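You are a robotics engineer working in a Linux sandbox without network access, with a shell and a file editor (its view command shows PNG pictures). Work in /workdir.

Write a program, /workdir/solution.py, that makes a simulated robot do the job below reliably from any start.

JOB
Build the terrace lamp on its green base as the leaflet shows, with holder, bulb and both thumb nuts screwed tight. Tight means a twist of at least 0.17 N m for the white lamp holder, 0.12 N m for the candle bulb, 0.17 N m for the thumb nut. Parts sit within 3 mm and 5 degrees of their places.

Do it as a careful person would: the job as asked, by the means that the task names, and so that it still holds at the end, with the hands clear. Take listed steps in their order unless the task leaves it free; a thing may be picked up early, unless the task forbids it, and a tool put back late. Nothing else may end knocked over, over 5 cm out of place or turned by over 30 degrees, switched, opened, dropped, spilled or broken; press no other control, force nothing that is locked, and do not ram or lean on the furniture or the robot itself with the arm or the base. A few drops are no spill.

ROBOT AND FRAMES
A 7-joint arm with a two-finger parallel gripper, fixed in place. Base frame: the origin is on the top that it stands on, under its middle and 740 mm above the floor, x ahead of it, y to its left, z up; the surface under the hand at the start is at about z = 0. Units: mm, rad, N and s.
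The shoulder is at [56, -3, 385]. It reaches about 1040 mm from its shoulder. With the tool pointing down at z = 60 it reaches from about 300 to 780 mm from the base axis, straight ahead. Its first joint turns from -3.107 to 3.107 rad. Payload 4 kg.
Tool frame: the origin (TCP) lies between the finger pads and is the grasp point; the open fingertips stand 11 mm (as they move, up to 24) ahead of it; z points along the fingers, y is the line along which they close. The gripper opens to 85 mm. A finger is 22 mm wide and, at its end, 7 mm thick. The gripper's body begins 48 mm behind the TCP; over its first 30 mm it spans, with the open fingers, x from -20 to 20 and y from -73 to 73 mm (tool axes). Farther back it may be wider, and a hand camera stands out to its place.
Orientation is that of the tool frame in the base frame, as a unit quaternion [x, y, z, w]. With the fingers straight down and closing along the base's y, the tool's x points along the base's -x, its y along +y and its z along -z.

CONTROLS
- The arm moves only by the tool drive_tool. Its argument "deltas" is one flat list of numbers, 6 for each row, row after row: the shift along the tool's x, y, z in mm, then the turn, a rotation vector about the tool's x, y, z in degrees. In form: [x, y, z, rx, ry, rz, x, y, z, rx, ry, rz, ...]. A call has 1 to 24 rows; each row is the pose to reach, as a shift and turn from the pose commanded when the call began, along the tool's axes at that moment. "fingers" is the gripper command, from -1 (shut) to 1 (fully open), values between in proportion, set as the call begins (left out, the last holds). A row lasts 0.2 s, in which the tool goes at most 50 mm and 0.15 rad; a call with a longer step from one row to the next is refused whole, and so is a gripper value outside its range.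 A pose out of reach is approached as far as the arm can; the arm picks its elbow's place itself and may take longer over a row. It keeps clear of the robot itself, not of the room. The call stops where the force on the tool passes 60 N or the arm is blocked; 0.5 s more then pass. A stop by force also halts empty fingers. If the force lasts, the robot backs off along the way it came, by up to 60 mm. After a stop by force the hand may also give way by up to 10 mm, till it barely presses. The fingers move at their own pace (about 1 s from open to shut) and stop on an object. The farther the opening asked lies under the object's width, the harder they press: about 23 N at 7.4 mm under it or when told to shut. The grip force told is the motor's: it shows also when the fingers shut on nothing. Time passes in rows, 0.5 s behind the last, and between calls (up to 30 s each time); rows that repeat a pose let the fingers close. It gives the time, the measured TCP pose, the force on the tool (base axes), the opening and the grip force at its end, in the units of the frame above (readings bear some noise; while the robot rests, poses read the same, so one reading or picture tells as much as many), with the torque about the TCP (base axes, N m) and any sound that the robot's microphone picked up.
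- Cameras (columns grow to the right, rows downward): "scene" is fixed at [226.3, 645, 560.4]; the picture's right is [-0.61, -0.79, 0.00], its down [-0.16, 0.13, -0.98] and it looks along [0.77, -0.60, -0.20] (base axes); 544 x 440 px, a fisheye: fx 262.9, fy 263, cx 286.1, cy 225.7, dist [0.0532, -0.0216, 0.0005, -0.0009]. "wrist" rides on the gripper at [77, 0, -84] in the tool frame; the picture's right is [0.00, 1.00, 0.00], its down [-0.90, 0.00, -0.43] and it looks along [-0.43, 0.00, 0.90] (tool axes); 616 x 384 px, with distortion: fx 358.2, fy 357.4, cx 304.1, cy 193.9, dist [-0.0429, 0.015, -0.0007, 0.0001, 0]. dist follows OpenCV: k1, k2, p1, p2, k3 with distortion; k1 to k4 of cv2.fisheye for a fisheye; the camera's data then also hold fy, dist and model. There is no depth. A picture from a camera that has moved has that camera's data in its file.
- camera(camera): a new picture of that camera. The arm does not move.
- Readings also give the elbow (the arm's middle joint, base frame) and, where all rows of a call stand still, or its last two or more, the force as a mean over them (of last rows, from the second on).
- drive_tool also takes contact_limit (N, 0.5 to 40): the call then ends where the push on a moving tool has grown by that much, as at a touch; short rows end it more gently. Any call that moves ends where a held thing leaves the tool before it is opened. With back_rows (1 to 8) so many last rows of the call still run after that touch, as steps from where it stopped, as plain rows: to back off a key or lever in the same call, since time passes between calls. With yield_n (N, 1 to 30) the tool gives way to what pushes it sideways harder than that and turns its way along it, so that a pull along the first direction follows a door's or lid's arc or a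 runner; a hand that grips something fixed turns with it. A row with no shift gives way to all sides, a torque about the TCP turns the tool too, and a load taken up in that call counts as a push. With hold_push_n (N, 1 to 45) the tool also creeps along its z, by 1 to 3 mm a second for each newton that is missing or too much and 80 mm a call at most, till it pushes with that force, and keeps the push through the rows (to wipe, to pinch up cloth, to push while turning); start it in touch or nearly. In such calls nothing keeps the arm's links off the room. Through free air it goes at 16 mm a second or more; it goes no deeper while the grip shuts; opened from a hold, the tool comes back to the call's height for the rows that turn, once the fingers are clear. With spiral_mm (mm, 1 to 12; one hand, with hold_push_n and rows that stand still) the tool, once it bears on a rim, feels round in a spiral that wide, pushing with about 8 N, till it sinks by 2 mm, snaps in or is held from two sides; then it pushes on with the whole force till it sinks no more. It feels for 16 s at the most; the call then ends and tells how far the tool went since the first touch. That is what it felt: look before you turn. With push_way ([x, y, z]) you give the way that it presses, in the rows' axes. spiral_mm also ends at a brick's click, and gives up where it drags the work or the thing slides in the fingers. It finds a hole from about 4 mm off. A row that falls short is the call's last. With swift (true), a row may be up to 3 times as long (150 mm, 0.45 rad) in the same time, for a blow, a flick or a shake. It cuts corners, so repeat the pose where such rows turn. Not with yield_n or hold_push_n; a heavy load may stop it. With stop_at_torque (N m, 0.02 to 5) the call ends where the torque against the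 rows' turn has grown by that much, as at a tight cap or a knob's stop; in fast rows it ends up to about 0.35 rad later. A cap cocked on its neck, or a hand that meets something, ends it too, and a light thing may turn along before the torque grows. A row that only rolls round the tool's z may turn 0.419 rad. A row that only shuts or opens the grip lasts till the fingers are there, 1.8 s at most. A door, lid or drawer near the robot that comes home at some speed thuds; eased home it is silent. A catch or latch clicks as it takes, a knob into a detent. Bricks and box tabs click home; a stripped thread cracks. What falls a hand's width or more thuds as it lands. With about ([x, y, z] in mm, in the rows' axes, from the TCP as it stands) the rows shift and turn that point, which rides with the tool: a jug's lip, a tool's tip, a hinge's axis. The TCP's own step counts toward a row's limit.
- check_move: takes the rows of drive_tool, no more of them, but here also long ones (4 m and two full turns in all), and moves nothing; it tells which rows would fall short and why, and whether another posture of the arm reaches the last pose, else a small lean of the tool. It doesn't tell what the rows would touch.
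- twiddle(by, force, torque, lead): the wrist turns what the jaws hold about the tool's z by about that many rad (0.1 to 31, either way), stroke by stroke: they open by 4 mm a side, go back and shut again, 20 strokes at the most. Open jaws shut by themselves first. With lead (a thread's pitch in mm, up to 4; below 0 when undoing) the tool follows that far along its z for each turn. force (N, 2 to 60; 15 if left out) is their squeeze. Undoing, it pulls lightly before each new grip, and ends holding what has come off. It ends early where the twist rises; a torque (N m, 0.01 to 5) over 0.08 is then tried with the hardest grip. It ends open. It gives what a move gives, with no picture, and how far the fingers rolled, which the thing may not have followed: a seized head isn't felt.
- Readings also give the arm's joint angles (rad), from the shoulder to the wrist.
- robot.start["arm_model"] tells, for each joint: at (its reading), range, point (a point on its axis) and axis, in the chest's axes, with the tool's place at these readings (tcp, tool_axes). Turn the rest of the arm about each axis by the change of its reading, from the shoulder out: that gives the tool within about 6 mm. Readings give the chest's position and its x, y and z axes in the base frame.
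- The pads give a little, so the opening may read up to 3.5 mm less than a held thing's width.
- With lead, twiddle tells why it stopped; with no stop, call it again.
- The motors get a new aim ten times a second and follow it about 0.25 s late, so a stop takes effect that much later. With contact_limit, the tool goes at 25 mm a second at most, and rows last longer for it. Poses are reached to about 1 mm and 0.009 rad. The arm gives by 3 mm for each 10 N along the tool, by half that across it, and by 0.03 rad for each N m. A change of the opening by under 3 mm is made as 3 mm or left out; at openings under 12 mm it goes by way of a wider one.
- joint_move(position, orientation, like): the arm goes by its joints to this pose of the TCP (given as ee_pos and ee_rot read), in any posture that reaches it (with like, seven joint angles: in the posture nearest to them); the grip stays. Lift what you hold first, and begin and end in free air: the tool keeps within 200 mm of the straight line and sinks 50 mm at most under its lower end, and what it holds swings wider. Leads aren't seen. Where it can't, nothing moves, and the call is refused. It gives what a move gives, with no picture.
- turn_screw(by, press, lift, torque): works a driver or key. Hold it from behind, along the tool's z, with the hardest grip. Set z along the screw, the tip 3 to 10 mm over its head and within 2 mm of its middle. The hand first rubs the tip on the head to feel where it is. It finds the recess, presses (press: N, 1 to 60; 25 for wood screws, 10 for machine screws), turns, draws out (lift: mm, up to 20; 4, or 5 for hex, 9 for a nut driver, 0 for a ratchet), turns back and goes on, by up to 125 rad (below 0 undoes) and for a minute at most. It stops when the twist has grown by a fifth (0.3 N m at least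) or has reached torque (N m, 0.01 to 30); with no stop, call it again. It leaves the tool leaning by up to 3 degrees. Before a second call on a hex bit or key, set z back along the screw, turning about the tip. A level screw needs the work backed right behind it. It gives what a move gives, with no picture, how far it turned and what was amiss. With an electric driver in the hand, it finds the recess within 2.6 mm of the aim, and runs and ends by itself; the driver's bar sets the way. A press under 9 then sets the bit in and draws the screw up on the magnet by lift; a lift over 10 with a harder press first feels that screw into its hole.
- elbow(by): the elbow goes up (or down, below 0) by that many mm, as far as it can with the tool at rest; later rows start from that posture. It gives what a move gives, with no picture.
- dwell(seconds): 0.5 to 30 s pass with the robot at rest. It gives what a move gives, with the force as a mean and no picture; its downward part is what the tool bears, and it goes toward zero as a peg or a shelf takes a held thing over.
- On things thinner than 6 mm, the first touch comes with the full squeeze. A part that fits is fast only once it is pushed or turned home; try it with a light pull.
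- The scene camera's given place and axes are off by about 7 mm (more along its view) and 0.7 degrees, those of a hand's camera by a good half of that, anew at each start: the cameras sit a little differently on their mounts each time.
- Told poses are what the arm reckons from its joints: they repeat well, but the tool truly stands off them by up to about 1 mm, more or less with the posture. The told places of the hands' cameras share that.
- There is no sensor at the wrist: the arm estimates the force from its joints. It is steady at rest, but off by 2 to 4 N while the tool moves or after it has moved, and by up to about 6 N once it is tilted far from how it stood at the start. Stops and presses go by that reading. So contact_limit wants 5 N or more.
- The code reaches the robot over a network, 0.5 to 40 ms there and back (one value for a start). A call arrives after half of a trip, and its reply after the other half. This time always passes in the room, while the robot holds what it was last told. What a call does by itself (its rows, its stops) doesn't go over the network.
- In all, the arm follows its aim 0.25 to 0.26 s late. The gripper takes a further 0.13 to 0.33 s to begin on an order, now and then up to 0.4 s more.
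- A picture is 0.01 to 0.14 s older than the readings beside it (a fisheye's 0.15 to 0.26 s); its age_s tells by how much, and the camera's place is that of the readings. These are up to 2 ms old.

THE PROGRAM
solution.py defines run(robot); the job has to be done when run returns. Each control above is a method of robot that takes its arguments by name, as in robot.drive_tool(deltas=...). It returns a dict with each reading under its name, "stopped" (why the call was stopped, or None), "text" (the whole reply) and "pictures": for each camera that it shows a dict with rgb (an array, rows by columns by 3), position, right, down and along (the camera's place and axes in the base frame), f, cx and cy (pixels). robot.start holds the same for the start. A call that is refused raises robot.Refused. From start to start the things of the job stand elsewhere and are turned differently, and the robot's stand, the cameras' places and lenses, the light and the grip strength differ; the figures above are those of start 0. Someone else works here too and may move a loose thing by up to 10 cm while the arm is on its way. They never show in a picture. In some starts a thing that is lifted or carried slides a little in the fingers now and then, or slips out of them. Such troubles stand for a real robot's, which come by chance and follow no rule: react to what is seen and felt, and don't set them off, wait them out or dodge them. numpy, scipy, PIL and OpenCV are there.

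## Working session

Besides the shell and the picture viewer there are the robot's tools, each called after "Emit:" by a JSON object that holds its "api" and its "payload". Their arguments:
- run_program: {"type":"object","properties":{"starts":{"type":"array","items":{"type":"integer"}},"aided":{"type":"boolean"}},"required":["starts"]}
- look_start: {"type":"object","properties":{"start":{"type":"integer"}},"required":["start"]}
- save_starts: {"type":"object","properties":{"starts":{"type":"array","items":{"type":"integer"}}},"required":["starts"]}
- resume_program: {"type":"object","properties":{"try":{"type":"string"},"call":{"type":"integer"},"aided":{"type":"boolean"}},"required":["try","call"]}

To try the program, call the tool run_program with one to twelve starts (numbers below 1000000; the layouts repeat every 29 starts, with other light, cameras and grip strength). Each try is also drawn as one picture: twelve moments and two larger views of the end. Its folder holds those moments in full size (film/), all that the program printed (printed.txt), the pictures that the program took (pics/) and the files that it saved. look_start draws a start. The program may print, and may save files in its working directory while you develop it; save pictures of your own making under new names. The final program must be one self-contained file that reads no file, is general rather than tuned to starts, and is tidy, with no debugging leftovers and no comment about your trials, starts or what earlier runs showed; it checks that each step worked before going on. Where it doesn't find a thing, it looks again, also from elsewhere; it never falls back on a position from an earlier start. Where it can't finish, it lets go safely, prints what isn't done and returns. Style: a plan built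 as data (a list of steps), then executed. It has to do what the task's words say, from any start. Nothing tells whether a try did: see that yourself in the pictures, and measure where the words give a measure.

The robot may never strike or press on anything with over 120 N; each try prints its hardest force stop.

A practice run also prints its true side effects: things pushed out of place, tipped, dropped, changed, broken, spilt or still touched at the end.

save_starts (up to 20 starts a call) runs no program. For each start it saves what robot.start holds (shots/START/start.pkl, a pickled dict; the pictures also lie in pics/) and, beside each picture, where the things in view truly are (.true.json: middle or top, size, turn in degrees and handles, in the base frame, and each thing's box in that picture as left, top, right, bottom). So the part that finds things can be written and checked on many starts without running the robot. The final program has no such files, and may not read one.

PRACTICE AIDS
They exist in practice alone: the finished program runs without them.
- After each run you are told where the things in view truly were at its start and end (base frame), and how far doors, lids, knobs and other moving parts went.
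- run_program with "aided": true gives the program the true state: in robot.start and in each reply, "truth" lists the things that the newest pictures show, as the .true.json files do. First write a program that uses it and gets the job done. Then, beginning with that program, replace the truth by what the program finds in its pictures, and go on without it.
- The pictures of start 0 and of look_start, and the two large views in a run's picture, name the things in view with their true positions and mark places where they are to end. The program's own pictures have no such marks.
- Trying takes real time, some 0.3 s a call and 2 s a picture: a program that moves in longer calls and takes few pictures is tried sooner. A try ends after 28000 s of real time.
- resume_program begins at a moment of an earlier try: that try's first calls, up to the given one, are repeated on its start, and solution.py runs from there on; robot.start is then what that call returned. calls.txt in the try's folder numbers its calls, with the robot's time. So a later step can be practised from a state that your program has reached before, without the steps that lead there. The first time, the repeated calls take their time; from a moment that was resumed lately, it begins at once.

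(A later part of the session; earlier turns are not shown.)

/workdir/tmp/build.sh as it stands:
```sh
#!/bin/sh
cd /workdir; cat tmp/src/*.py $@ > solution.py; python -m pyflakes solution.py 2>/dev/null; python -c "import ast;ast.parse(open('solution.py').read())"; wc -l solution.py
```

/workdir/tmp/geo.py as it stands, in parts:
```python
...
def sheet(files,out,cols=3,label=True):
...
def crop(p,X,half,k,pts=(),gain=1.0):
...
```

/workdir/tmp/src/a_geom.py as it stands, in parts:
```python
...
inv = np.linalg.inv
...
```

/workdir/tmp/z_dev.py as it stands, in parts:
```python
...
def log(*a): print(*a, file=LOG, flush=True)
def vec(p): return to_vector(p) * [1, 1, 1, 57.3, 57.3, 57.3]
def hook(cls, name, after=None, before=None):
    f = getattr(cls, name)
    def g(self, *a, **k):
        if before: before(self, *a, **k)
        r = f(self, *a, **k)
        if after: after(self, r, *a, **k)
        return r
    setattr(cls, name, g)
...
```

```bash
cd /workdir && cat tmp/src/c_see.py
```

```text
# ---------------------------------------------------------------- seeing

class Camera:
    """The hand's camera: its lens, its colour balance and its place on the hand."""

    def __init__(self, picture, tool):
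        self.focal = np.array([picture['f'], picture.get('fy', picture['f'])])
        self.centre = np.array([picture['cx'], picture['cy']])
        self.distortion = np.array(picture.get('dist', np.zeros(5)), float)
        self.told_mount = inv(tool) @ self.told_pose(picture)
        self.mount = self.told_mount
        self.tints = []

    @staticmethod
    def told_pose(picture):
        axes = np.column_stack([picture['right'], picture['down'], picture['along']])
        return from_vector(np.r_[picture['position'], Rotation.from_matrix(axes).as_rotvec()])

    def pixels(self, points):
        """Where points given in the camera's frame show in a straightened picture."""
        return points[..., :2] / np.maximum(points[..., Z:], 15) * self.focal + self.centre

    def develop(self, picture):
        """The picture without distortion, scaled so that the table is about (1, 1, 1)."""
        matrix = np.diag(np.r_[self.focal, 1])
        matrix[:2, 2] = self.centre
        rgb = cv2.undistort(np.asarray(picture['rgb'], np.float32), matrix, self.distortion)
        middle = np.median(rgb[:len(rgb) * 2 // 3].reshape(-1, 3), axis=0)
        self.tints = [*self.tints, middle / middle.mean()][:7]
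        table = np.median(self.tints, axis=0) * middle.mean()
        return cv2.GaussianBlur(rgb / table.astype(np.float32), (0, 0), 0.6)


class View:
    """A picture, with the hand's pose and opening when it was taken."""

    def __init__(self, camera, picture, opening):
        self.camera, self.opening = camera, opening
        self.rgb = camera.develop(picture)
        self.tool = camera.told_pose(picture) @ inv(camera.told_mount)

    @property
    def pose(self):
        return self.tool @ self.camera.mount

    def pixels(self, points):
        return self.camera.pixels(apply(inv(self.pose), points))

    def point_at(self, pixel, height):
        """The point at that height which shows at the pixel."""
        ray = self.pose[:3, :3] @ np.r_[(pixel - self.camera.centre) / self.camera.focal, 1]
        return self.pose[:3, 3] + ray * (height - self.pose[Z, 3]) / ray[Z]

    def coarseness(self, point):
        """How many mm of the table a pixel spans at that point."""
        way = self.pose[:3, 3] - point
        return way @ way / max(way[Z], 1) / self.camera.focal[0]

    def open_to_view(self, hiding=(), fingers=True):
        """A mask of the picture without the fingers and without the given clouds of points."""
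        mask = np.zeros(self.rgb.shape[:2], np.uint8)
        boxes = [apply(self.tool, box_points(*box[:3])) for box in finger_boxes(self.opening)]
        for points in [*hiding, *(boxes if fingers else ())]:
            cv2.fillConvexPoly(mask, cv2.convexHull(self.pixels(points).round().astype(np.int32)), 1)
        return 1 - cv2.dilate(mask, np.ones((5, 5)))


def sample(image, pixels):
    """The image's values at an array of pixels; 0 outside it."""
    grid = pixels.reshape(len(pixels), -1, 2).astype(np.float32)
    values = cv2.remap(image, grid, None, cv2.INTER_LINEAR)
    return values.reshape(pixels.shape[:-1] + image.shape[2:])


def standing_out(step, total, colours):
    """How much one side of a border has of the expected colours, from the sides' difference and sum."""
    level = (step * colours).sum(-1)
    plain = np.broadcast_to(~colours.any(-1), level.shape)
    grey = step[plain].mean(-1)
    hue = ((step[plain] - grey[:, None]) ** 2).sum(-1)
    level[plain] = np.sqrt(4 * grey ** 2 + 16 * hue) / (0.4 * total[plain].mean(-1) + 0.2)
    return level


class Border:
    """The polygon that a patch makes in a picture, with samples spread along it."""

    def __init__(self, patch, project, density):
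        corners = project(patch.points)
        order = cv2.convexHull(corners.astype(np.float32), returnPoints=False)[:, 0]
        order = np.r_[order, order[0]]
        sides = np.diff(corners[order], axis=0)
        lengths = np.linalg.norm(sides, axis=1) + 1e-9
        self.outward = sides[:, ::-1] * (1, -1) / lengths[:, None]
        self.offsets = (self.outward * corners[order[:-1]]).sum(1)
        run, count = np.r_[0, np.cumsum(lengths)], patch.samples * density
        at = (np.arange(count) + 0.5) * run[-1] / count
        self.points = np.stack([np.interp(at, run, values) for values in patch.points[order].T], -1)
        self.pixels = project(self.points)
        self.normals = self.outward[np.searchsorted(run, at) - 1]

    def holds(self, pixels):
        return (pixels @ self.outward.T - self.offsets).max(1) < -0.5


@dataclass
class Outline:
    """Samples along a thing's borders: points on it, outward normals in the picture, colours."""
    points: np.ndarray
    normals: np.ndarray
    colours: np.ndarray


@dataclass
class Sight:
    """Patches to be matched in the part of a view that `mask` leaves open."""
    view: View
    patches: list
    mask: np.ndarray
    any_colour: bool = False    # for a thing in the hand's shadow, or before an unknown ground
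    grazing: float = 0.0        # the sine of the angle below which a face is too narrow to count

    def outline(self, pose, density=1):
        """The outline that the patches have at `pose`, which is in the camera's frame."""
        eye = inv(pose)[:3, 3]
        patches = [patch for patch in self.patches if not patch.facing
                   or patch.facing * (eye[Z] - patch.points[0, Z]) >= self.grazing * np.linalg.norm(eye)]
        borders = [Border(patch, lambda points: self.view.camera.pixels(apply(pose, points)), density)
                   for patch in patches]
        pieces = []
        for i, (patch, border) in enumerate(zip(patches, borders)):
            covers = borders[:i] if patch.merges else []
            covers += [borders[j] for j in range(i + 1, len(borders)) if not patches[j].hole]
            shown = np.ones(len(border.points), bool)
            for cover in covers:
                shown &= ~cover.holds(border.pixels)
            colour = ANY_COLOUR if self.any_colour else patch.colour
            pieces.append((border.points[shown], border.normals[shown], np.tile(colour, (shown.sum(), 1))))
        return Outline(*map(np.concatenate, zip(*pieces)))

    def contrast(self, pose, shifts, grain):
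        """For each shift of `pose`: how well the outline shows, and how much of it is in view."""
        to_camera = inv(self.view.pose)
        outline = self.outline(to_camera @ pose)
        points = apply(to_camera @ pose, outline.points) + (shifts @ to_camera[:3, :3].T)[:, None]
        pixels = self.view.camera.pixels(points)
        across = outline.normals * max(grain * self.view.camera.focal[0] / np.median(points[..., Z]), 1.5)
        inside, outside = sample(self.view.rgb, pixels - across), sample(self.view.rgb, pixels + across)
        step = standing_out(inside - outside, inside + outside, outline.colours)
        seen = sample(self.mask, pixels - across) & sample(self.mask, pixels + across)
        return (np.tanh(step * 1.5) * seen).mean(1), seen.mean(1)

    def share(self, pose):
        """How much of the outline at `pose` is in view."""
        return self.contrast(pose, np.zeros((1, 3)), 2.5)[1][0]

    def edges(self, pose, reach):
        """The outline at `pose`, the pixels of the edges found near it, and their weights."""
        outline = self.outline(pose, density=4)
        pixels = self.view.camera.pixels(apply(pose, outline.points))
        offsets = np.arange(-reach - 2, reach + 2.1, 0.5)
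        lines = pixels[:, None] + outline.normals[:, None] * offsets[:, None]
        profile = sample(self.view.rgb, lines)
        fall = standing_out(-2 * gaussian_filter1d(profile, 1.2, axis=1, order=1, mode='nearest'),
                            2 * gaussian_filter1d(profile, 10, axis=1, mode='nearest'), outline.colours[:, None])
        peaks = (fall >= np.roll(fall, 1, 1)) & (fall > np.roll(fall, -1, 1)) & (np.abs(offsets) <= reach)
        merit = np.where(peaks & (sample(self.mask, lines) > 0), fall / (1 + (offsets / reach) ** 2), 0)
        rows, best = np.arange(len(fall)), merit.argmax(1).clip(1, len(offsets) - 2)
        before, top, after = (fall[rows, best + i] for i in (-1, 0, 1))
        offset = offsets[best] + 0.25 * np.clip((after - before) / np.maximum(2 * top - before - after, 1e-6), -1, 1)
        weights = np.clip(merit.max(1) * 5 - 0.2, 0, 1)
        return outline, pixels + outline.normals * offset[:, None], weights


def sharpness(sights, pose):
    """The share of the outline in view that lies within a pixel or so of an edge."""
    hits = seen = 0
    for sight in sights:
        local = inv(sight.view.pose) @ pose
        outline, found, weights = sight.edges(local, 3)
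        pixels = sight.view.camera.pixels(apply(local, outline.points))
        hits += weights @ np.exp(-((pixels - found) ** 2).sum(1))
        seen += sample(sight.mask, pixels[None]).sum()
    return hits / max(seen, 40)


def ripple(views, kind, pose):
    """How strongly the ridges of a thing's thread show."""
    if kind.ridges is None:
        return 0.0
    lines = [sample(view.rgb, view.pixels(apply(pose, kind.ridges))).mean(-1) for view in views]
    return np.median(np.abs(np.diff(lines, 2)), axis=-1).max(-1).mean()


def middle_of(patches, pose):
    return apply(pose, np.concatenate([patch.points for patch in patches])).mean(0)


def score(sights, pose, shifts=np.zeros((1, 3)), grain=2.5):
    """Near 1 where the whole outline shows as it should, near 0 where nothing of it does."""
    shown, seen = np.sum([sight.contrast(pose, shifts, grain) for sight in sights], axis=0)
    return shown / (0.7 * seen + 0.3 * np.maximum(seen, 1))


def search(sights, guess, radius, turns=(0.0,), grain=2.5, axes=np.eye(4)):
    """The best pose got by turning `guess` about the axes' z and sliding it across that, and its score."""
    steps = np.arange(-int(radius / grain), int(radius / grain) + 1) * grain
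    shifts = np.array([(x, y) for x in steps for y in steps if np.hypot(x, y) <= radius]) @ axes[:3, :2].T
    pivot, found = moved_to(axes, middle_of(sights[0].patches, guess)), []
    for angle in turns:
        pose = pivot @ turn(Z, angle) @ inv(pivot) @ guess
        scores = score(sights, pose, shifts, grain)
        found.append((shift(*shifts[scores.argmax()]) @ pose, scores.max()))
    return max(found, key=lambda item: item[1])


def align(sights, placing, spread, reaches, start=0.0):
    """The numbers, of prior deviations `spread`, for which the sights' outlines lie on edges.

    `placing` turns the numbers into a pose in the camera's frame for each sight."""
    spread = np.asarray(spread, float)
    numbers = start / spread

    def misses(values):
        return np.concatenate([((sight.view.camera.pixels(apply(pose, outline.points)) - found)
                                * outline.normals).sum(1)
                               for sight, pose, (outline, found, _) in zip(sights, placing(values * spread), marks)])

    for reach in reaches:
        marks = [sight.edges(pose, reach) for sight, pose in zip(sights, placing(numbers * spread))]
        weights = np.concatenate([mark[2] for mark in marks])
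        miss = misses(numbers)
        slopes = np.stack([(misses(numbers + step) - miss) / 1e-3 for step in np.eye(len(spread)) * 1e-3], 1)
        change = np.zeros(len(spread))
        for tolerance in np.geomspace(reach, reach / 5, 6):
            trust = 0.25 * weights / (1 + ((miss + slopes @ change) / tolerance) ** 2) ** 2
            pulls = slopes.T * trust
            change = -np.linalg.solve(pulls @ slopes + np.eye(len(spread)), pulls @ miss + numbers)
        numbers += change
    return numbers * spread


def fit(sights, guess, spread, reaches=(5, 3, 2, 2), axes=np.eye(4)):
    """The pose near `guess` that fits the edges; `spread` is along and about the given axes."""
    def pose_for(numbers):
        return pivot @ from_vector(numbers) @ inv(pivot) @ guess

    pivot = moved_to(axes, middle_of(sights[0].patches, guess))
    cameras = [inv(sight.view.pose) for sight in sights]
    return pose_for(align(sights, lambda numbers: [camera @ pose_for(numbers) for camera in cameras], spread, reaches))


SINKINGS = np.arange(3, 24, 2.5)


def track(sight, gripped, standing=False):
    """The pose of a thing in the fingers: close to `gripped`, unless it has clearly sunk, slid or tipped.

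    A thing that is still standing has kept its height."""
    def pose_for(numbers):
        return pads @ from_vector(numbers) @ inv(pads) @ gripped

    def fitted(spread, mean=0.0, start=0.0):
        return pose_for(mean + align([sight], lambda numbers: [to_camera @ pose_for(mean + numbers)],
                                     spread, (4, 3, 2, 2), start))

    tool, to_camera = sight.view.tool, inv(sight.view.pose)
    pads = tool @ shift(z=fingertip(sight.view.opening) - 8) @ turn(Y, np.arctan2(-tool[Z, X], -tool[Z, Z]))
    if standing:
        return fitted([1, 0.3, 0.2, 0.01, 0.01, 0.02])
    slides, starts = box_points((-7, 7), (0, 0), (-7, 9), spacing=1), []
    for tip in box_points((-0.07, 0.07), (-0.07, 0.07), (0, 0), spacing=0.07) @ (inv(pads) @ gripped)[:3, :3].T:
        merits = score([sight], pose_for(np.r_[0, 0, 0, tip]), slides @ pads[:3, :3].T, 0.9)
        merits -= 0.001 * (slides ** 2).sum(1) + 1.2 * tip @ tip
        starts.append((merits.max(), np.r_[slides[merits.argmax()], tip]))
    starts.sort(key=lambda item: -item[0])
    poses = [(0.0, fitted([0.8, 0.3, 0.8, 0.02, 0.02, 0.02]))]
    poses += [(0.04, fitted([0.4, 0.3, 1.2, 0.02, 0.02, 0.02], np.eye(6)[Z] * drop)) for drop in SINKINGS]
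    poses += [(0.2, fitted([2, 0.5, 2, 0.05, 0.05, 0.05], start=start)) for _, start in starts[:3]]
    merits = [score([sight], pose, grain=0.5)[0] + sharpness([sight], pose) / 2 - handicap for handicap, pose in poses]
    return poses[np.argmax(merits)][1]


def blobs(sight, kind, count):
    """The places in a view that most look like a thing of that kind from afar."""
    colour, radius, height = kind.blob
    view = sight.view
    size = 0.6 * radius * view.camera.focal[0] / (view.pose[Z, 3] - height)
    level, mask = (view.rgb @ colour).astype(np.float32), sight.mask.astype(np.float32)
    near, far = (cv2.GaussianBlur(level * mask, (0, 0), s) / (cv2.GaussianBlur(mask, (0, 0), s) + 1e-3)
                 for s in (size, 2 * size))
    response = (near - far) * mask
    rows, columns = np.nonzero((response >= cv2.dilate(response, np.ones((9, 9)))) & (response > 0.01))
    return [view.point_at(np.array([columns[i], rows[i]]), height)
            for i in np.argsort(-response[rows, columns])[:count]]


def finger_patches(opening):
    """The dark pads of the open fingers and the light sides of the plates behind them, in the tool frame."""
    y, tip, root = opening / 2, 11.2, -26.3
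    corner = [(6 + 5 * np.cos(a), tip - 5 + 5 * np.sin(a)) for a in rad([0, 22, 45, 68, 90])]
    face = [(side * x, z) for x, z in [(11, root), *corner] for side in (1, -1)]
    return [patch for side in (1, -1) for patch in (
        Patch(box_points((11, 11), (side * (y + 2), side * (y + 7)), (root, tip - 5)), WHITE, 10),
        Patch(np.array([(x, side * (y + depth), z) for x, z in face for depth in (0, 2)]), -WHITE, 12))]


def calibrate(camera, base_sights, finger_sights, base):
    """Puts the camera's place on the hand right, by the base and the fingers; gives the base's pose."""
    def placing(numbers):
        to_camera = inv(camera.mount @ from_vector(numbers[:6]))
        return ([to_camera @ inv(sight.view.tool) @ base @ from_vector(numbers[6:]) for sight in base_sights]
                + [to_camera] * len(finger_sights))

    spread = [4, 4, 5, 0.012, 0.012, 0.012, 8, 8, 0.3, 0.001, 0.001, 0.02]
    numbers = align(base_sights + finger_sights, placing, spread, (24, 14, 8, 5, 3, 2, 2))
    camera.mount = camera.mount @ from_vector(numbers[:6])
    return base @ from_vector(numbers[6:])
```

```bash
cd /workdir && rm -rf tmp/src_bak9 && cp -r tmp/src tmp/src_bak9 && tmp/build.sh && awk 'length>120' solution.py | wc -l && grep -nE "pickle|open\(|truth|hook|log\(" solution.py; md5sum solution.py
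```

```text
1678 solution.py
0
0fd898cb03d46f78ca6b1ceab13893fa  solution.py
```

Emit:
{"api": "run_program", "payload": {"starts": [438,439,440,441,442,443,444,445,446,447,448,449]}}

```text
start 438: the program ran to its end; ended at 1204 s after 713 calls; force stops 0; side effects: none; picture: runs/077_start438/film.png
truly, at the start (base frame, mm): red gasket middle [360.0, 230.0, 15.0], turned -90.0 degrees; lamp glass middle [473.0, 282.0, 56.0], turned -119.0 degrees; brass guard middle [849.0, 53.0, 64.0], turned -97.0 degrees; white lamp holder middle [661.0, -2.0, 16.0], turned -125.0 degrees; candle bulb middle [452.0, -29.0, 18.0], turned 155.0 degrees; thumb nut middle [398.0, 88.0, 7.0], turned 8.0 degrees; thumb nut middle [742.0, 177.0, 7.0], turned 168.0 degrees
truly, at the end (base frame, mm): red gasket middle [540.0, 170.0, 39.0], turned 27.0 degrees; lamp glass middle [540.0, 170.0, 97.0], turned -135.0 degrees; brass guard middle [541.0, 170.0, 110.0], turned -1.0 degrees; candle bulb middle [540.0, 170.0, 92.0], turned 115.0 degrees; thumb nut middle [474.0, 170.0, 57.0], turned 174.0 degrees; thumb nut middle [606.0, 170.0, 57.0], turned -62.0 degrees
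The lamp is built.

start 439: the program ran to its end; ended at 1347 s after 822 calls; force stops 0; side effects: none; picture: runs/077_start439/film.png
truly, at the start (base frame, mm): red gasket middle [310.0, 180.0, 15.0], turned -90.0 degrees; lamp glass middle [495.0, -21.0, 56.0], turned 22.0 degrees; brass guard middle [829.0, 136.0, 64.0], turned -111.0 degrees; white lamp holder middle [501.0, 269.0, 16.0], turned 91.0 degrees; candle bulb middle [352.0, -121.0, 18.0], turned 134.0 degrees; thumb nut middle [700.0, 228.0, 7.0], turned -32.0 degrees; thumb nut middle [634.0, 153.0, 7.0], turned -104.0 degrees
truly, at the end (base frame, mm): red gasket middle [490.0, 120.0, 39.0], turned 110.0 degrees; lamp glass middle [490.0, 120.0, 97.0], turned 37.0 degrees; brass guard middle [489.0, 120.0, 110.0], turned 179.0 degrees; white lamp holder middle [490.0, 120.0, 52.0], turned 84.0 degrees; candle bulb middle [490.0, 120.0, 92.0], turned 108.0 degrees; thumb nut middle [556.0, 120.0, 57.0], turned 178.0 degrees; thumb nut middle [424.0, 120.0, 57.0], turned -70.0 degrees
The lamp is built.

start 440: the program ran to its end; ended at 1306 s after 790 calls; force stops 0; side effects: none; picture: runs/077_start440/film.png
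truly, at the start (base frame, mm): red gasket middle [360.0, 330.0, 15.0], turned -90.0 degrees; lamp glass middle [648.0, 389.0, 56.0], turned 105.0 degrees; brass guard middle [734.0, 143.0, 64.0], turned -113.0 degrees; white lamp holder middle [400.0, 266.0, 16.0], turned 180.0 degrees; candle bulb middle [392.0, 390.0, 18.0], turned -118.0 degrees; thumb nut middle [741.0, 412.0, 7.0], turned -18.0 degrees; thumb nut middle [611.0, 91.0, 7.0], turned -7.0 degrees; leaflet middle [611.0, 555.0, 133.0], turned 2.0 degrees
truly, at the end (base frame, mm): red gasket middle [540.0, 270.0, 39.0], turned 121.0 degrees; lamp glass middle [540.0, 269.0, 97.0], turned 106.0 degrees; brass guard middle [539.0, 270.0, 110.0], turned -180.0 degrees; white lamp holder middle [540.0, 270.0, 52.0], turned -158.0 degrees; candle bulb middle [540.0, 270.0, 92.0], turned -139.0 degrees; thumb nut middle [606.0, 270.0, 57.0], turned 72.0 degrees; thumb nut middle [474.0, 270.0, 57.0], turned 94.0 degrees
The lamp is built.

start 441: the program ran to its end; ended at 1220 s after 744 calls; force stops 0; side effects: none; picture: runs/077_start441/film.png
truly, at the start (base frame, mm): red gasket middle [375.0, 134.0, 15.0], turned -45.0 degrees; lamp glass middle [698.0, 206.0, 56.0], turned -113.0 degrees; brass guard middle [747.0, 435.0, 64.0], turned -49.0 degrees; white lamp holder middle [347.0, 201.0, 16.0], turned 29.0 degrees; candle bulb middle [641.0, 42.0, 18.0], turned -70.0 degrees; thumb nut middle [446.0, 55.0, 7.0], turned -22.0 degrees
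truly, at the end (base frame, mm): red gasket middle [545.0, 219.0, 39.0], turned -162.0 degrees; lamp glass middle [543.0, 220.0, 97.0], turned -113.0 degrees; brass guard middle [544.0, 219.0, 110.0], turned -135.0 degrees; candle bulb middle [544.0, 219.0, 92.0], turned -53.0 degrees; thumb nut middle [498.0, 173.0, 57.0], turned -146.0 degrees; thumb nut middle [591.0, 266.0, 57.0], turned 63.0 degrees
The lamp is built.

start 442: the program ran to its end; ended at 1353 s after 814 calls; force stops 0; side effects: none; picture: runs/077_start442/film.png
truly, at the start (base frame, mm): red gasket middle [640.0, -230.0, 15.0], turned 90.0 degrees; lamp glass middle [313.0, -8.0, 56.0], turned 57.0 degrees; brass guard middle [163.0, -229.0, 64.0], turned 55.0 degrees; white lamp holder middle [620.0, -92.0, 16.0], turned -176.0 degrees; candle bulb middle [780.0, -150.0, 18.0], turned 79.0 degrees; thumb nut middle [479.0, 88.0, 7.0], turned -162.0 degrees; thumb nut middle [317.0, -140.0, 7.0], turned 26.0 degrees; leaflet middle [552.0, -379.0, 133.0], turned 178.0 degrees
truly, at the end (base frame, mm): red gasket middle [460.0, -170.0, 39.0], turned 40.0 degrees; lamp glass middle [460.0, -170.0, 97.0], turned -166.0 degrees; brass guard middle [460.0, -170.0, 110.0], turned -180.0 degrees; white lamp holder middle [460.0, -170.0, 52.0], turned 173.0 degrees; candle bulb middle [460.0, -170.0, 92.0], turned -8.0 degrees; thumb nut middle [394.0, -170.0, 57.0], turned 21.0 degrees; thumb nut middle [526.0, -170.0, 57.0], turned 70.0 degrees; leaflet middle [552.0, -379.0, 133.0], turned 178.0 degrees
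The lamp is built.

start 443: the program ran to its end; ended at 1203 s after 752 calls; force stops 0; side effects: none; picture: runs/077_start443/film.png
truly, at the start (base frame, mm): red gasket middle [488.0, -21.0, 15.0], turned -137.0 degrees; lamp glass middle [697.0, -259.0, 56.0], turned -120.0 degrees; brass guard middle [619.0, -397.0, 64.0], turned -140.0 degrees; white lamp holder middle [619.0, -47.0, 16.0], turned -33.0 degrees; candle bulb middle [385.0, -142.0, 18.0], turned 145.0 degrees; thumb nut middle [476.0, -301.0, 7.0], turned 25.0 degrees; thumb nut middle [758.0, -316.0, 7.0], turned 10.0 degrees
truly, at the end (base frame, mm): red gasket middle [573.0, -191.0, 39.0], turned 62.0 degrees; lamp glass middle [572.0, -191.0, 97.0], turned -120.0 degrees; brass guard middle [572.0, -191.0, 110.0], turned -45.0 degrees; white lamp holder middle [573.0, -191.0, 52.0], turned -49.0 degrees; candle bulb middle [573.0, -191.0, 92.0], turned -107.0 degrees; thumb nut middle [619.0, -237.0, 57.0], turned -10.0 degrees; thumb nut middle [526.0, -144.0, 57.0], turned 5.0 degrees
The lamp is built.

start 444: the program ran to its end; ended at 1865 s after 860 calls; force stops 0; side effects: none; picture: runs/077_start444/film.png
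truly, at the start (base frame, mm): red gasket middle [170.0, 260.0, 15.0], turned 0.0 degrees; lamp glass middle [146.0, 588.0, 56.0], turned -174.0 degrees; brass guard middle [304.0, 722.0, 64.0], turned 1.0 degrees; white lamp holder middle [254.0, 248.0, 16.0], turned 13.0 degrees; candle bulb middle [317.0, 102.0, 18.0], turned -131.0 degrees; thumb nut middle [416.0, 408.0, 7.0], turned 25.0 degrees; thumb nut middle [240.0, 612.0, 7.0], turned -18.0 degrees
truly, at the end (base frame, mm): red gasket middle [230.0, 440.0, 39.0], turned -9.0 degrees; lamp glass middle [231.0, 440.0, 97.0], turned -179.0 degrees; brass guard middle [231.0, 441.0, 110.0], turned 90.0 degrees; white lamp holder middle [230.0, 440.0, 52.0], turned 50.0 degrees; candle bulb middle [230.0, 440.0, 92.0], turned -72.0 degrees; thumb nut middle [230.0, 374.0, 57.0], turned 65.0 degrees; thumb nut middle [225.0, 481.0, 62.0], turned 36.0 degrees; leaflet middle [-23.0, 523.0, 133.0], turned 95.0 degrees
Could not set the second thumb nut on its stud: the hand has no room to take the thumb nut.
Not done: set the second thumb nut on its stud; screw the second thumb nut tight; take the hand away

start 445: the program ran to its end; ended at 1322 s after 787 calls; force stops 0; side effects: none; picture: runs/077_start445/film.png
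truly, at the start (base frame, mm): red gasket middle [312.0, 280.0, 15.0], turned -85.0 degrees; lamp glass middle [648.0, 298.0, 56.0], turned -25.0 degrees; brass guard middle [818.0, 193.0, 64.0], turned -78.0 degrees; white lamp holder middle [538.0, 345.0, 16.0], turned -107.0 degrees; candle bulb middle [252.0, 229.0, 18.0], turned 4.0 degrees; thumb nut middle [520.0, 109.0, 7.0], turned -157.0 degrees; thumb nut middle [393.0, 96.0, 7.0], turned 31.0 degrees
truly, at the end (base frame, mm): lamp glass middle [490.0, 219.0, 97.0], turned -26.0 degrees; brass guard middle [489.0, 219.0, 110.0], turned 0.0 degrees; candle bulb middle [490.0, 220.0, 92.0], turned 89.0 degrees; thumb nut middle [556.0, 220.0, 57.0], turned -149.0 degrees; thumb nut middle [424.0, 220.0, 57.0], turned 168.0 degrees
The lamp is built.

start 446: the program ran to its end; ended at 1721 s after 998 calls; force stops 0; side effects: none; picture: runs/077_start446/film.png
truly, at the start (base frame, mm): red gasket middle [254.0, -722.0, 15.0], turned 39.0 degrees; lamp glass middle [0.0, -525.0, 56.0], turned 139.0 degrees; brass guard middle [24.0, -321.0, 64.0], turned 40.0 degrees; white lamp holder middle [373.0, -459.0, 16.0], turned 105.0 degrees; candle bulb middle [221.0, -429.0, 18.0], turned 163.0 degrees; thumb nut middle [54.0, -482.0, 7.0], turned -34.0 degrees; thumb nut middle [135.0, -349.0, 7.0], turned 152.0 degrees; leaflet middle [-34.0, -764.0, 133.0], turned 130.0 degrees
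truly, at the end (base frame, mm): 
The lamp is built.

start 447: the program ran to its end; ended at 2003 s after 1054 calls; force stops 0; side effects: none; picture: runs/077_start447/film.png
truly, at the start (base frame, mm): red gasket middle [254.0, -651.0, 15.0], turned 45.0 degrees; lamp glass middle [-10.0, -441.0, 56.0], turned 73.0 degrees; brass guard middle [54.0, -294.0, 64.0], turned 31.0 degrees; white lamp holder middle [337.0, -786.0, 16.0], turned 105.0 degrees; candle bulb middle [287.0, -722.0, 18.0], turned 153.0 degrees; thumb nut middle [333.0, -495.0, 7.0], turned 19.0 degrees; thumb nut middle [205.0, -359.0, 7.0], turned 12.0 degrees; leaflet middle [35.0, -743.0, 133.0], turned 136.0 degrees
truly, at the end (base frame, mm): red gasket middle [170.0, -480.0, 39.0], turned 6.0 degrees; lamp glass middle [170.0, -481.0, 97.0], turned 103.0 degrees; brass guard middle [170.0, -480.0, 110.0], turned 135.0 degrees; candle bulb middle [170.0, -481.0, 92.0], turned 16.0 degrees; thumb nut middle [216.0, -528.0, 57.0], turned -10.0 degrees; thumb nut middle [123.0, -434.0, 57.0], turned 161.0 degrees
The lamp is built.

start 448: the program ran to its end; ended at 1302 s after 777 calls; force stops 0; side effects: none; picture: runs/077_start448/film.png
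truly, at the start (base frame, mm): red gasket middle [640.0, -230.0, 15.0], turned 90.0 degrees; lamp glass middle [479.0, 19.0, 56.0], turned -83.0 degrees; brass guard middle [149.0, -305.0, 64.0], turned 106.0 degrees; white lamp holder middle [361.0, -31.0, 16.0], turned -79.0 degrees; candle bulb middle [747.0, -251.0, 18.0], turned -6.0 degrees; thumb nut middle [505.0, -268.0, 7.0], turned -108.0 degrees; thumb nut middle [335.0, -285.0, 7.0], turned -5.0 degrees; leaflet middle [449.0, -438.0, 133.0], turned -175.0 degrees
truly, at the end (base frame, mm): red gasket middle [460.0, -170.0, 39.0], turned 45.0 degrees; lamp glass middle [460.0, -169.0, 97.0], turned -110.0 degrees; brass guard middle [460.0, -169.0, 110.0], turned 179.0 degrees; white lamp holder middle [460.0, -170.0, 52.0], turned -100.0 degrees; candle bulb middle [460.0, -170.0, 92.0], turned 8.0 degrees; thumb nut middle [526.0, -170.0, 57.0], turned -1.0 degrees; thumb nut middle [394.0, -170.0, 57.0], turned -149.0 degrees; leaflet middle [449.0, -438.0, 133.0], turned -175.0 degrees
The lamp is built.

start 449: the program ran to its end; ended at 1318 s after 780 calls; force stops 0; side effects: none; picture: runs/077_start449/film.png
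truly, at the start (base frame, mm): red gasket middle [360.0, 130.0, 15.0], turned -90.0 degrees; lamp glass middle [758.0, -4.0, 56.0], turned -156.0 degrees; brass guard middle [869.0, 49.0, 64.0], turned -97.0 degrees; white lamp holder middle [333.0, -29.0, 16.0], turned 7.0 degrees; candle bulb middle [432.0, 182.0, 18.0], turned -146.0 degrees; thumb nut middle [473.0, -116.0, 7.0], turned 107.0 degrees; thumb nut middle [525.0, -88.0, 7.0], turned -29.0 degrees; leaflet middle [457.0, 361.0, 133.0], turned -6.0 degrees
truly, at the end (base frame, mm): red gasket middle [540.0, 70.0, 39.0], turned -90.0 degrees; lamp glass middle [540.0, 70.0, 97.0], turned -141.0 degrees; brass guard middle [540.0, 70.0, 110.0], turned -180.0 degrees; white lamp holder middle [540.0, 70.0, 52.0], turned 34.0 degrees; candle bulb middle [540.0, 70.0, 92.0], turned 114.0 degrees; thumb nut middle [606.0, 70.0, 57.0], turned 88.0 degrees; thumb nut middle [474.0, 70.0, 57.0], turned -113.0 degrees
The lamp is built.
```

View /workdir/runs/077_start444/film.png

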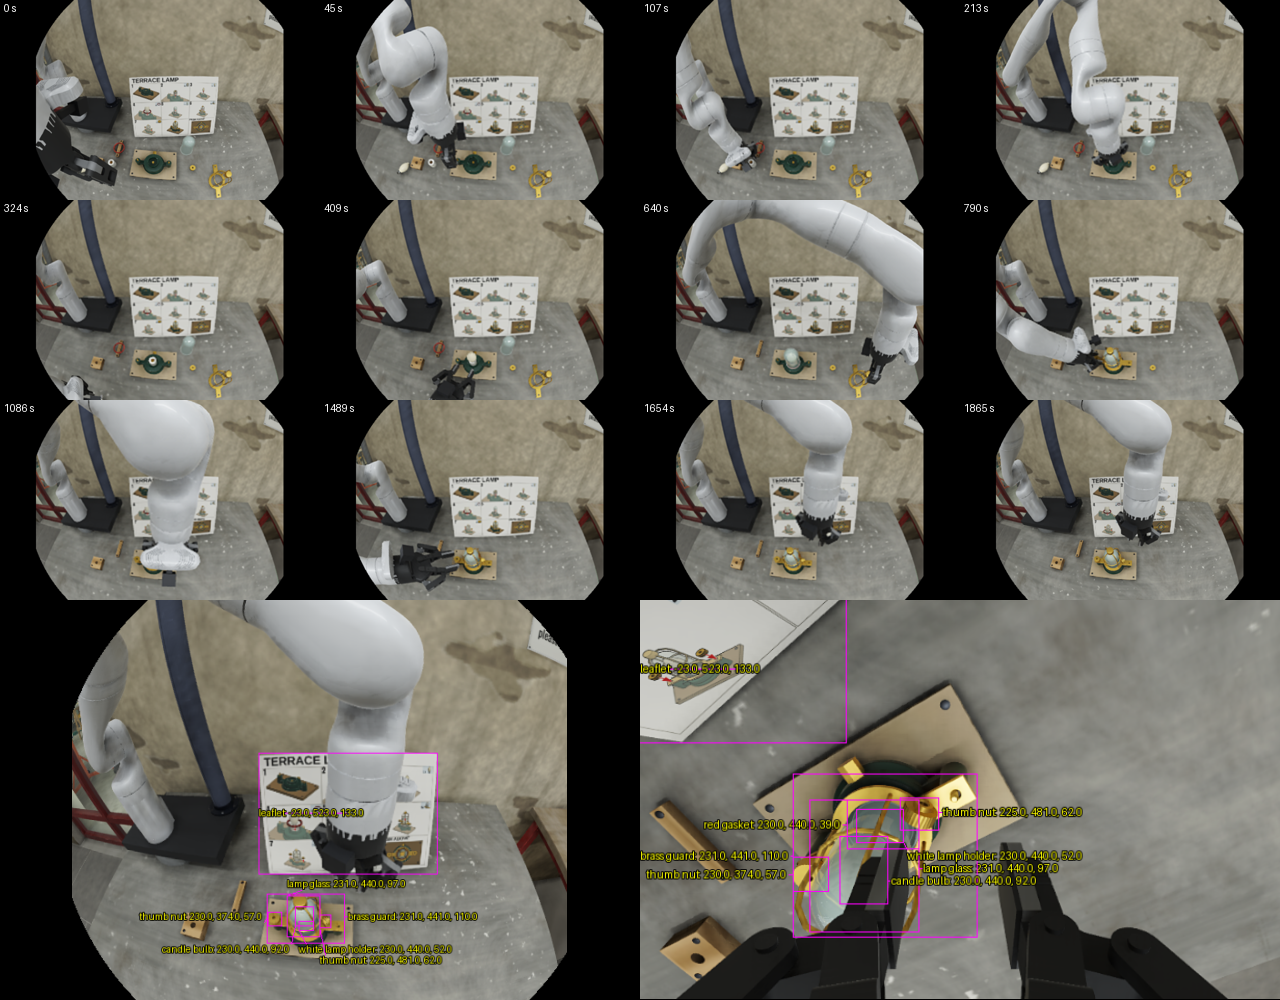

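View /workdir/runs/077_start446/film.png

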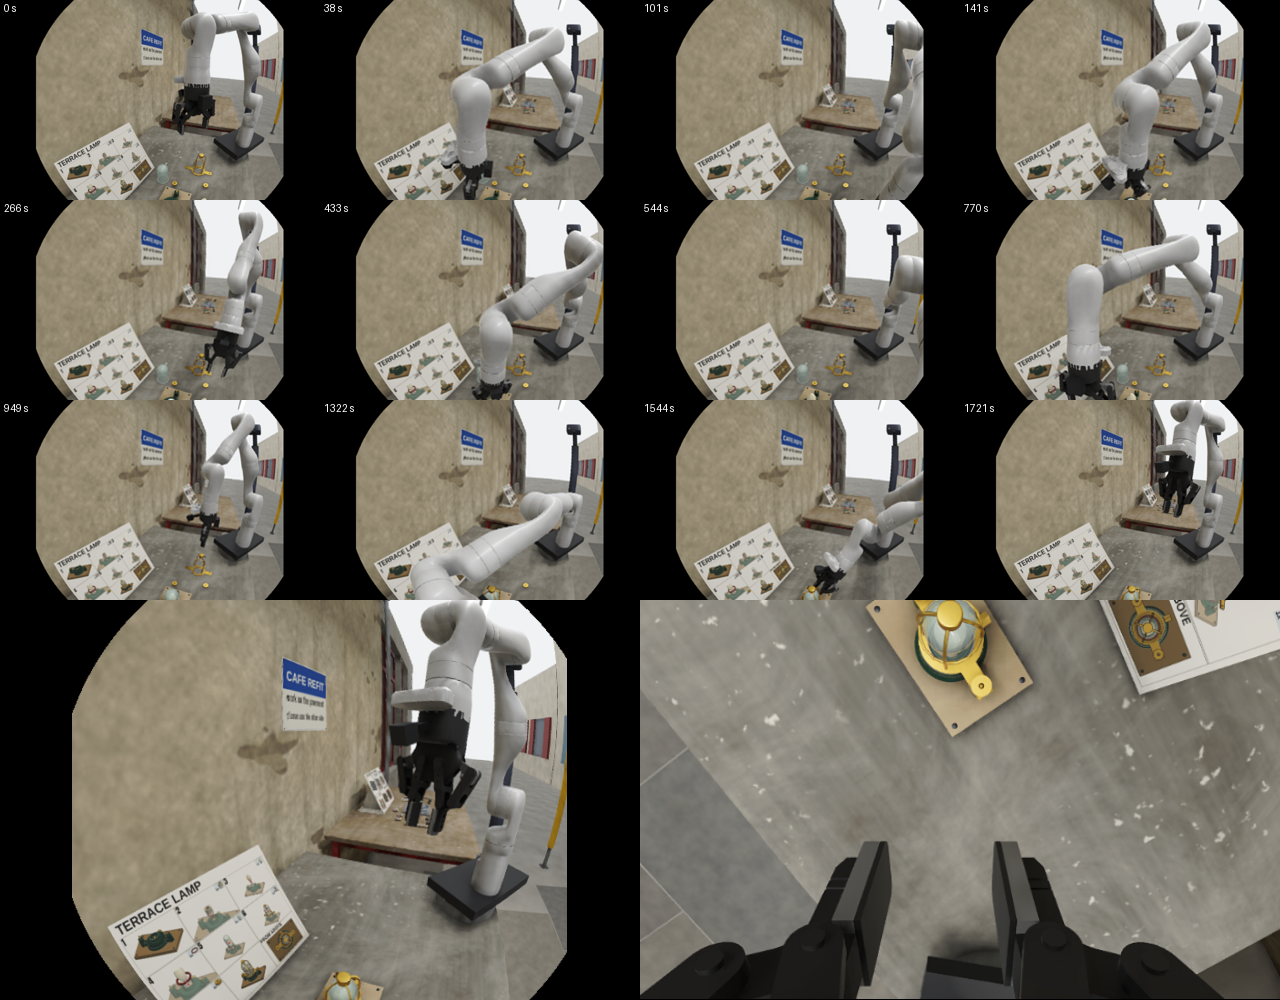

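```bash
cd /workdir; cat tmp/falls.py tmp/ends.py; python tmp/falls.py 077; ls runs/077_start444 runs/077_start444/pics | tail -40
```

```text
import glob,sys
for d in sorted(d for p in sys.argv[1:] for d in glob.glob('/workdir/runs/'+p+'*')):
    C=[l.split() for l in open(d+'/calls.txt')]
    F=[(int(b[0]),round(float(b[1]))) for a,b,c in zip(C,C[1:],C[2:]) if b[3]=='dwell' and a[3]=='drive_tool' and 8.3<float(b[1])-float(a[1])<8.8 and c[3]!='camera']
    if F: print(d[14:],F,'twiddles at',[int(c[0]) for c in C if c[3]=='twiddle'][::2])
import glob,sys,json,numpy as np
from PIL import Image,ImageDraw
ds=sorted(d for p in sys.argv[1:] for d in glob.glob('/workdir/runs/'+p+'*')); W=210
S=Image.new('RGB',(W*6,W*((len(ds)+5)//6)))
for i,d in enumerate(ds):
    f=sorted(glob.glob(d+'/pics/*wrist.png'),key=lambda f:int(f.split('/')[-1].split('_')[0]))[-1]
    im=Image.open(d+'/film.png').convert('RGB').crop((0,600,640,1000)); a=np.asarray(im).astype(int)
    m=(a[...,0]>200)&(a[...,2]>200)&(a[...,1]<60); ys,xs=np.nonzero(m); x,y=(np.median(xs),np.median(ys)) if len(xs) else (320,200)
    fs=sorted(glob.glob(d+'/film/[0-9]*s.png')); im=Image.open(fs[-1]).convert('RGB'); k=400/im.height; x=(x-(640-im.width*k)/2)/k; y/=k
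    c=im.crop((x-50,y-50,x+50,y+50)).resize((W,W),Image.LANCZOS); ImageDraw.Draw(c).text((3,3),d[-3:],fill='yellow'); S.paste(c,(W*(i%6),W*(i//6)))
S.save('/workdir/tmp/ends.png')
077_start439 [(204, 537)] twiddles at [80, 170]
077_start442 [(249, 623)] twiddles at [79, 182]
077_start446 [(184, 492), (221, 571), (258, 648), (296, 728), (366, 846), (484, 1030)] twiddles at [78, 147]
077_start447 [(226, 584), (361, 844), (435, 1067), (772, 1598)] twiddles at [85, 191]
830_wrist.json
830_wrist.png
833_wrist.json
833_wrist.png
838_wrist.json
838_wrist.png
842_wrist.json
842_wrist.png
845_wrist.json
845_wrist.png
848_wrist.json
848_wrist.png
851_wrist.json
851_wrist.png
858_wrist.json
858_wrist.png
865_wrist.json
865_wrist.png
868_wrist.json
868_wrist.png
871_wrist.json
871_wrist.png
876_wrist.json
876_wrist.png
880_wrist.json
880_wrist.png
883_wrist.json
883_wrist.png
886_wrist.json
886_wrist.png
889_wrist.json
889_wrist.png
896_wrist.json
896_wrist.png
903_wrist.json
903_wrist.png
906_wrist.json
906_wrist.png
909_wrist.json
909_wrist.png
```

```bash
cd /workdir && cat > tmp/sheet.py <<'E'
import glob,sys
from PIL import Image,ImageDraw
d='/workdir/runs/'+sys.argv[1]; a,b=int(sys.argv[2]),int(sys.argv[3]); cols=int(sys.argv[4]) if len(sys.argv)>4 else 4
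fs=sorted((int(f.split('/')[-1].split('_')[0]),f) for f in glob.glob(d+'/pics/*wrist.png'))
print(len(fs),[n for n,f in fs])
fs=fs[a:b]; W=1400//cols; H=W*384//616
S=Image.new('RGB',(W*cols,H*((len(fs)+cols-1)//cols)))
for i,(n,f) in enumerate(fs):
    c=Image.open(f).convert('RGB').resize((W,H),Image.LANCZOS); ImageDraw.Draw(c).text((3,3),f'{a+i}:{n}',fill='yellow'); S.paste(c,(W*(i%cols),H*(i//cols)))
S.save('/workdir/tmp/sheet.png')
E
python tmp/sheet.py 077_start444 0 1; awk '$4=="camera"{printf "%s(%d) ", $1, $2}' runs/077_start444/calls.txt
```

```text
160 [0, 5, 8, 12, 15, 19, 23, 27, 31, 35, 38, 42, 47, 50, 56, 62, 67, 72, 77, 81, 87, 90, 100, 105, 109, 114, 117, 122, 128, 135, 139, 143, 146, 154, 158, 163, 169, 173, 177, 181, 186, 194, 197, 207, 211, 214, 221, 224, 229, 236, 240, 245, 249, 256, 259, 264, 270, 274, 278, 282, 286, 290, 296, 299, 304, 312, 316, 320, 325, 329, 333, 339, 342, 347, 357, 361, 365, 369, 372, 376, 381, 390, 393, 579, 587, 590, 595, 600, 604, 608, 612, 616, 620, 624, 627, 630, 637, 641, 649, 653, 656, 659, 666, 673, 676, 680, 684, 688, 691, 694, 698, 705, 712, 715, 718, 723, 727, 730, 733, 736, 743, 750, 753, 757, 761, 765, 768, 771, 774, 782, 789, 792, 795, 799, 803, 806, 810, 813, 820, 827, 830, 833, 838, 842, 845, 848, 851, 858, 865, 868, 871, 876, 880, 883, 886, 889, 896, 903, 906, 909]
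4(9) 7(13) 10(15) 13(18) 16(27) 19(33) 22(39) 25(46) 28(63) 31(66) 34(68) 38(103) 41(105) 46(112) 51(118) 55(124) 59(128) 63(134) 67(138) 72(142) 75(144) 83(243) 88(251) 91(256) 95(269) 98(272) 103(278) 108(293) 114(308) 118(319) 121(325) 124(333) 131(365) 134(367) 139(374) 144(389) 148(394) 152(397) 156(405) 160(409) 168(419) 171(421) 179(521) 183(528) 186(533) 192(549) 195(551) 200(557) 207(565) 211(568) 215(576) 219(580) 226(595) 229(597) 234(603) 239(609) 243(613) 247(616) 251(622) 255(630) 259(634) 264(642) 267(643) 272(649) 280(663) 284(666) 288(671) 292(676) 296(684) 300(689) 306(701) 309(703) 314(709) 323(725) 327(731) 331(734) 335(739) 338(741) 342(746) 346(750) 355(767) 358(769) 538(1030) 546(1043) 549(1046) 554(1051) 559(1059) 563(1064) 567(1068) 571(1073) 575(1077) 579(1081) 582(1086) 585(1095) 588(1108) 595(1120) 599(1123) 607(1137) 610(1143) 613(1152) 616(1165) 623(1177) 630(1189) 633(1194) 636(1203) 640(1236) 644(1242) 647(1248) 650(1257) 653(1269) 660(1281) 667(1294) 670(1299) 673(1308) 677(1341) 681(1347) 684(1353) 687(1361) 690(1374) 697(1386) 704(1398) 707(1404) 710(1413) 714(1446) 718(1452) 721(1457) 724(1466) 727(1479) 734(1491) 741(1503) 744(1509) 747(1518) 751(1550) 755(1557) 758(1562) 761(1571) 764(1584) 771(1596) 778(1608) 781(1614) 784(1622) 788(1655) 792(1662) 795(1667) 798(1676) 801(1689) 808(1701) 815(1713) 818(1718) 821(1727) 825(1760) 829(1766) 832(1772) 835(1781) 838(1794) 845(1806) 852(1818) 855(1823) 858(1832) 
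```

```bash
cd /workdir && python tmp/sheet.py 077_start444 83 99 >/dev/null; sed -n '538,580p' runs/077_start444/calls.txt | tr '\n' ';'
```

```text
538 1030.8 s camera;539 1031.8 s drive_tool;540 1035.7 s joint_move;541 1038.2 s joint_move;542 1040.7 s joint_move;543 1041.8 s joint_move;544 1042.5 s drive_tool;545 1043.5 s dwell;546 1043.6 s camera;547 1045.0 s drive_tool;548 1046.0 s dwell;549 1046.0 s camera;550 1047.0 s drive_tool;551 1049.5 s drive_tool;552 1050.8 s drive_tool;553 1051.9 s dwell;554 1051.9 s camera;555 1053.1 s drive_tool;556 1054.9 s drive_tool;557 1058.2 s joint_move;558 1059.2 s dwell;559 1059.3 s camera;560 1060.3 s drive_tool;561 1063.5 s drive_tool;562 1064.5 s dwell;563 1064.5 s camera;564 1065.6 s drive_tool;565 1067.0 s drive_tool;566 1068.0 s dwell;567 1068.1 s camera;568 1069.2 s drive_tool;569 1072.0 s drive_tool;570 1073.0 s dwell;571 1073.0 s camera;572 1074.5 s drive_tool;573 1076.2 s drive_tool;574 1077.2 s dwell;575 1077.3 s camera;576 1078.3 s drive_tool;577 1080.3 s joint_move;578 1081.4 s dwell;579 1081.4 s camera;580 1085.8 s joint_move;
```

View /workdir/tmp/sheet.png

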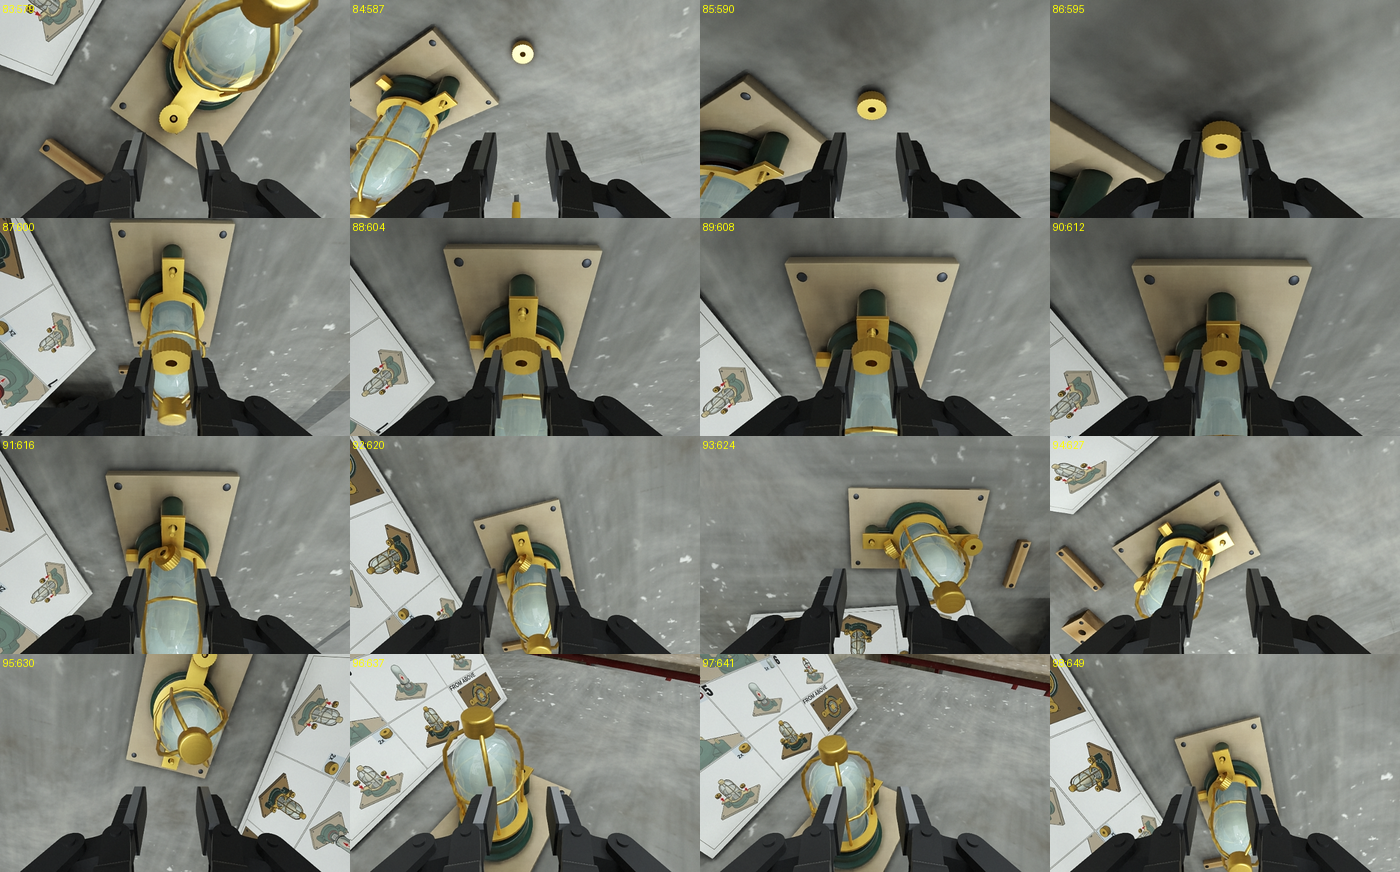

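```bash
cd /workdir && cat > tmp/z_t4.py <<'E'

TRIES = 2
hook(Builder, 'follow_base', lambda b, r, v: log('      base', vec(inv(b.surveyed_base) @ b.base.pose)))
E
tmp/build.sh tmp/z_dev.py tmp/z_t4.py; python - <<'E'
from PIL import Image
S=Image.new('RGB',(1400,700))
for i,n in enumerate((604,608,612,616)):
    S.paste(Image.open(f'/workdir/runs/077_start444/pics/{n}_wrist.png').convert('RGB').crop((230,90,380,390)).resize((350,700),Image.LANCZOS),(350*i,0))
S.save('/workdir/tmp/sheet.png')
E
```

```text
1775 solution.py
```

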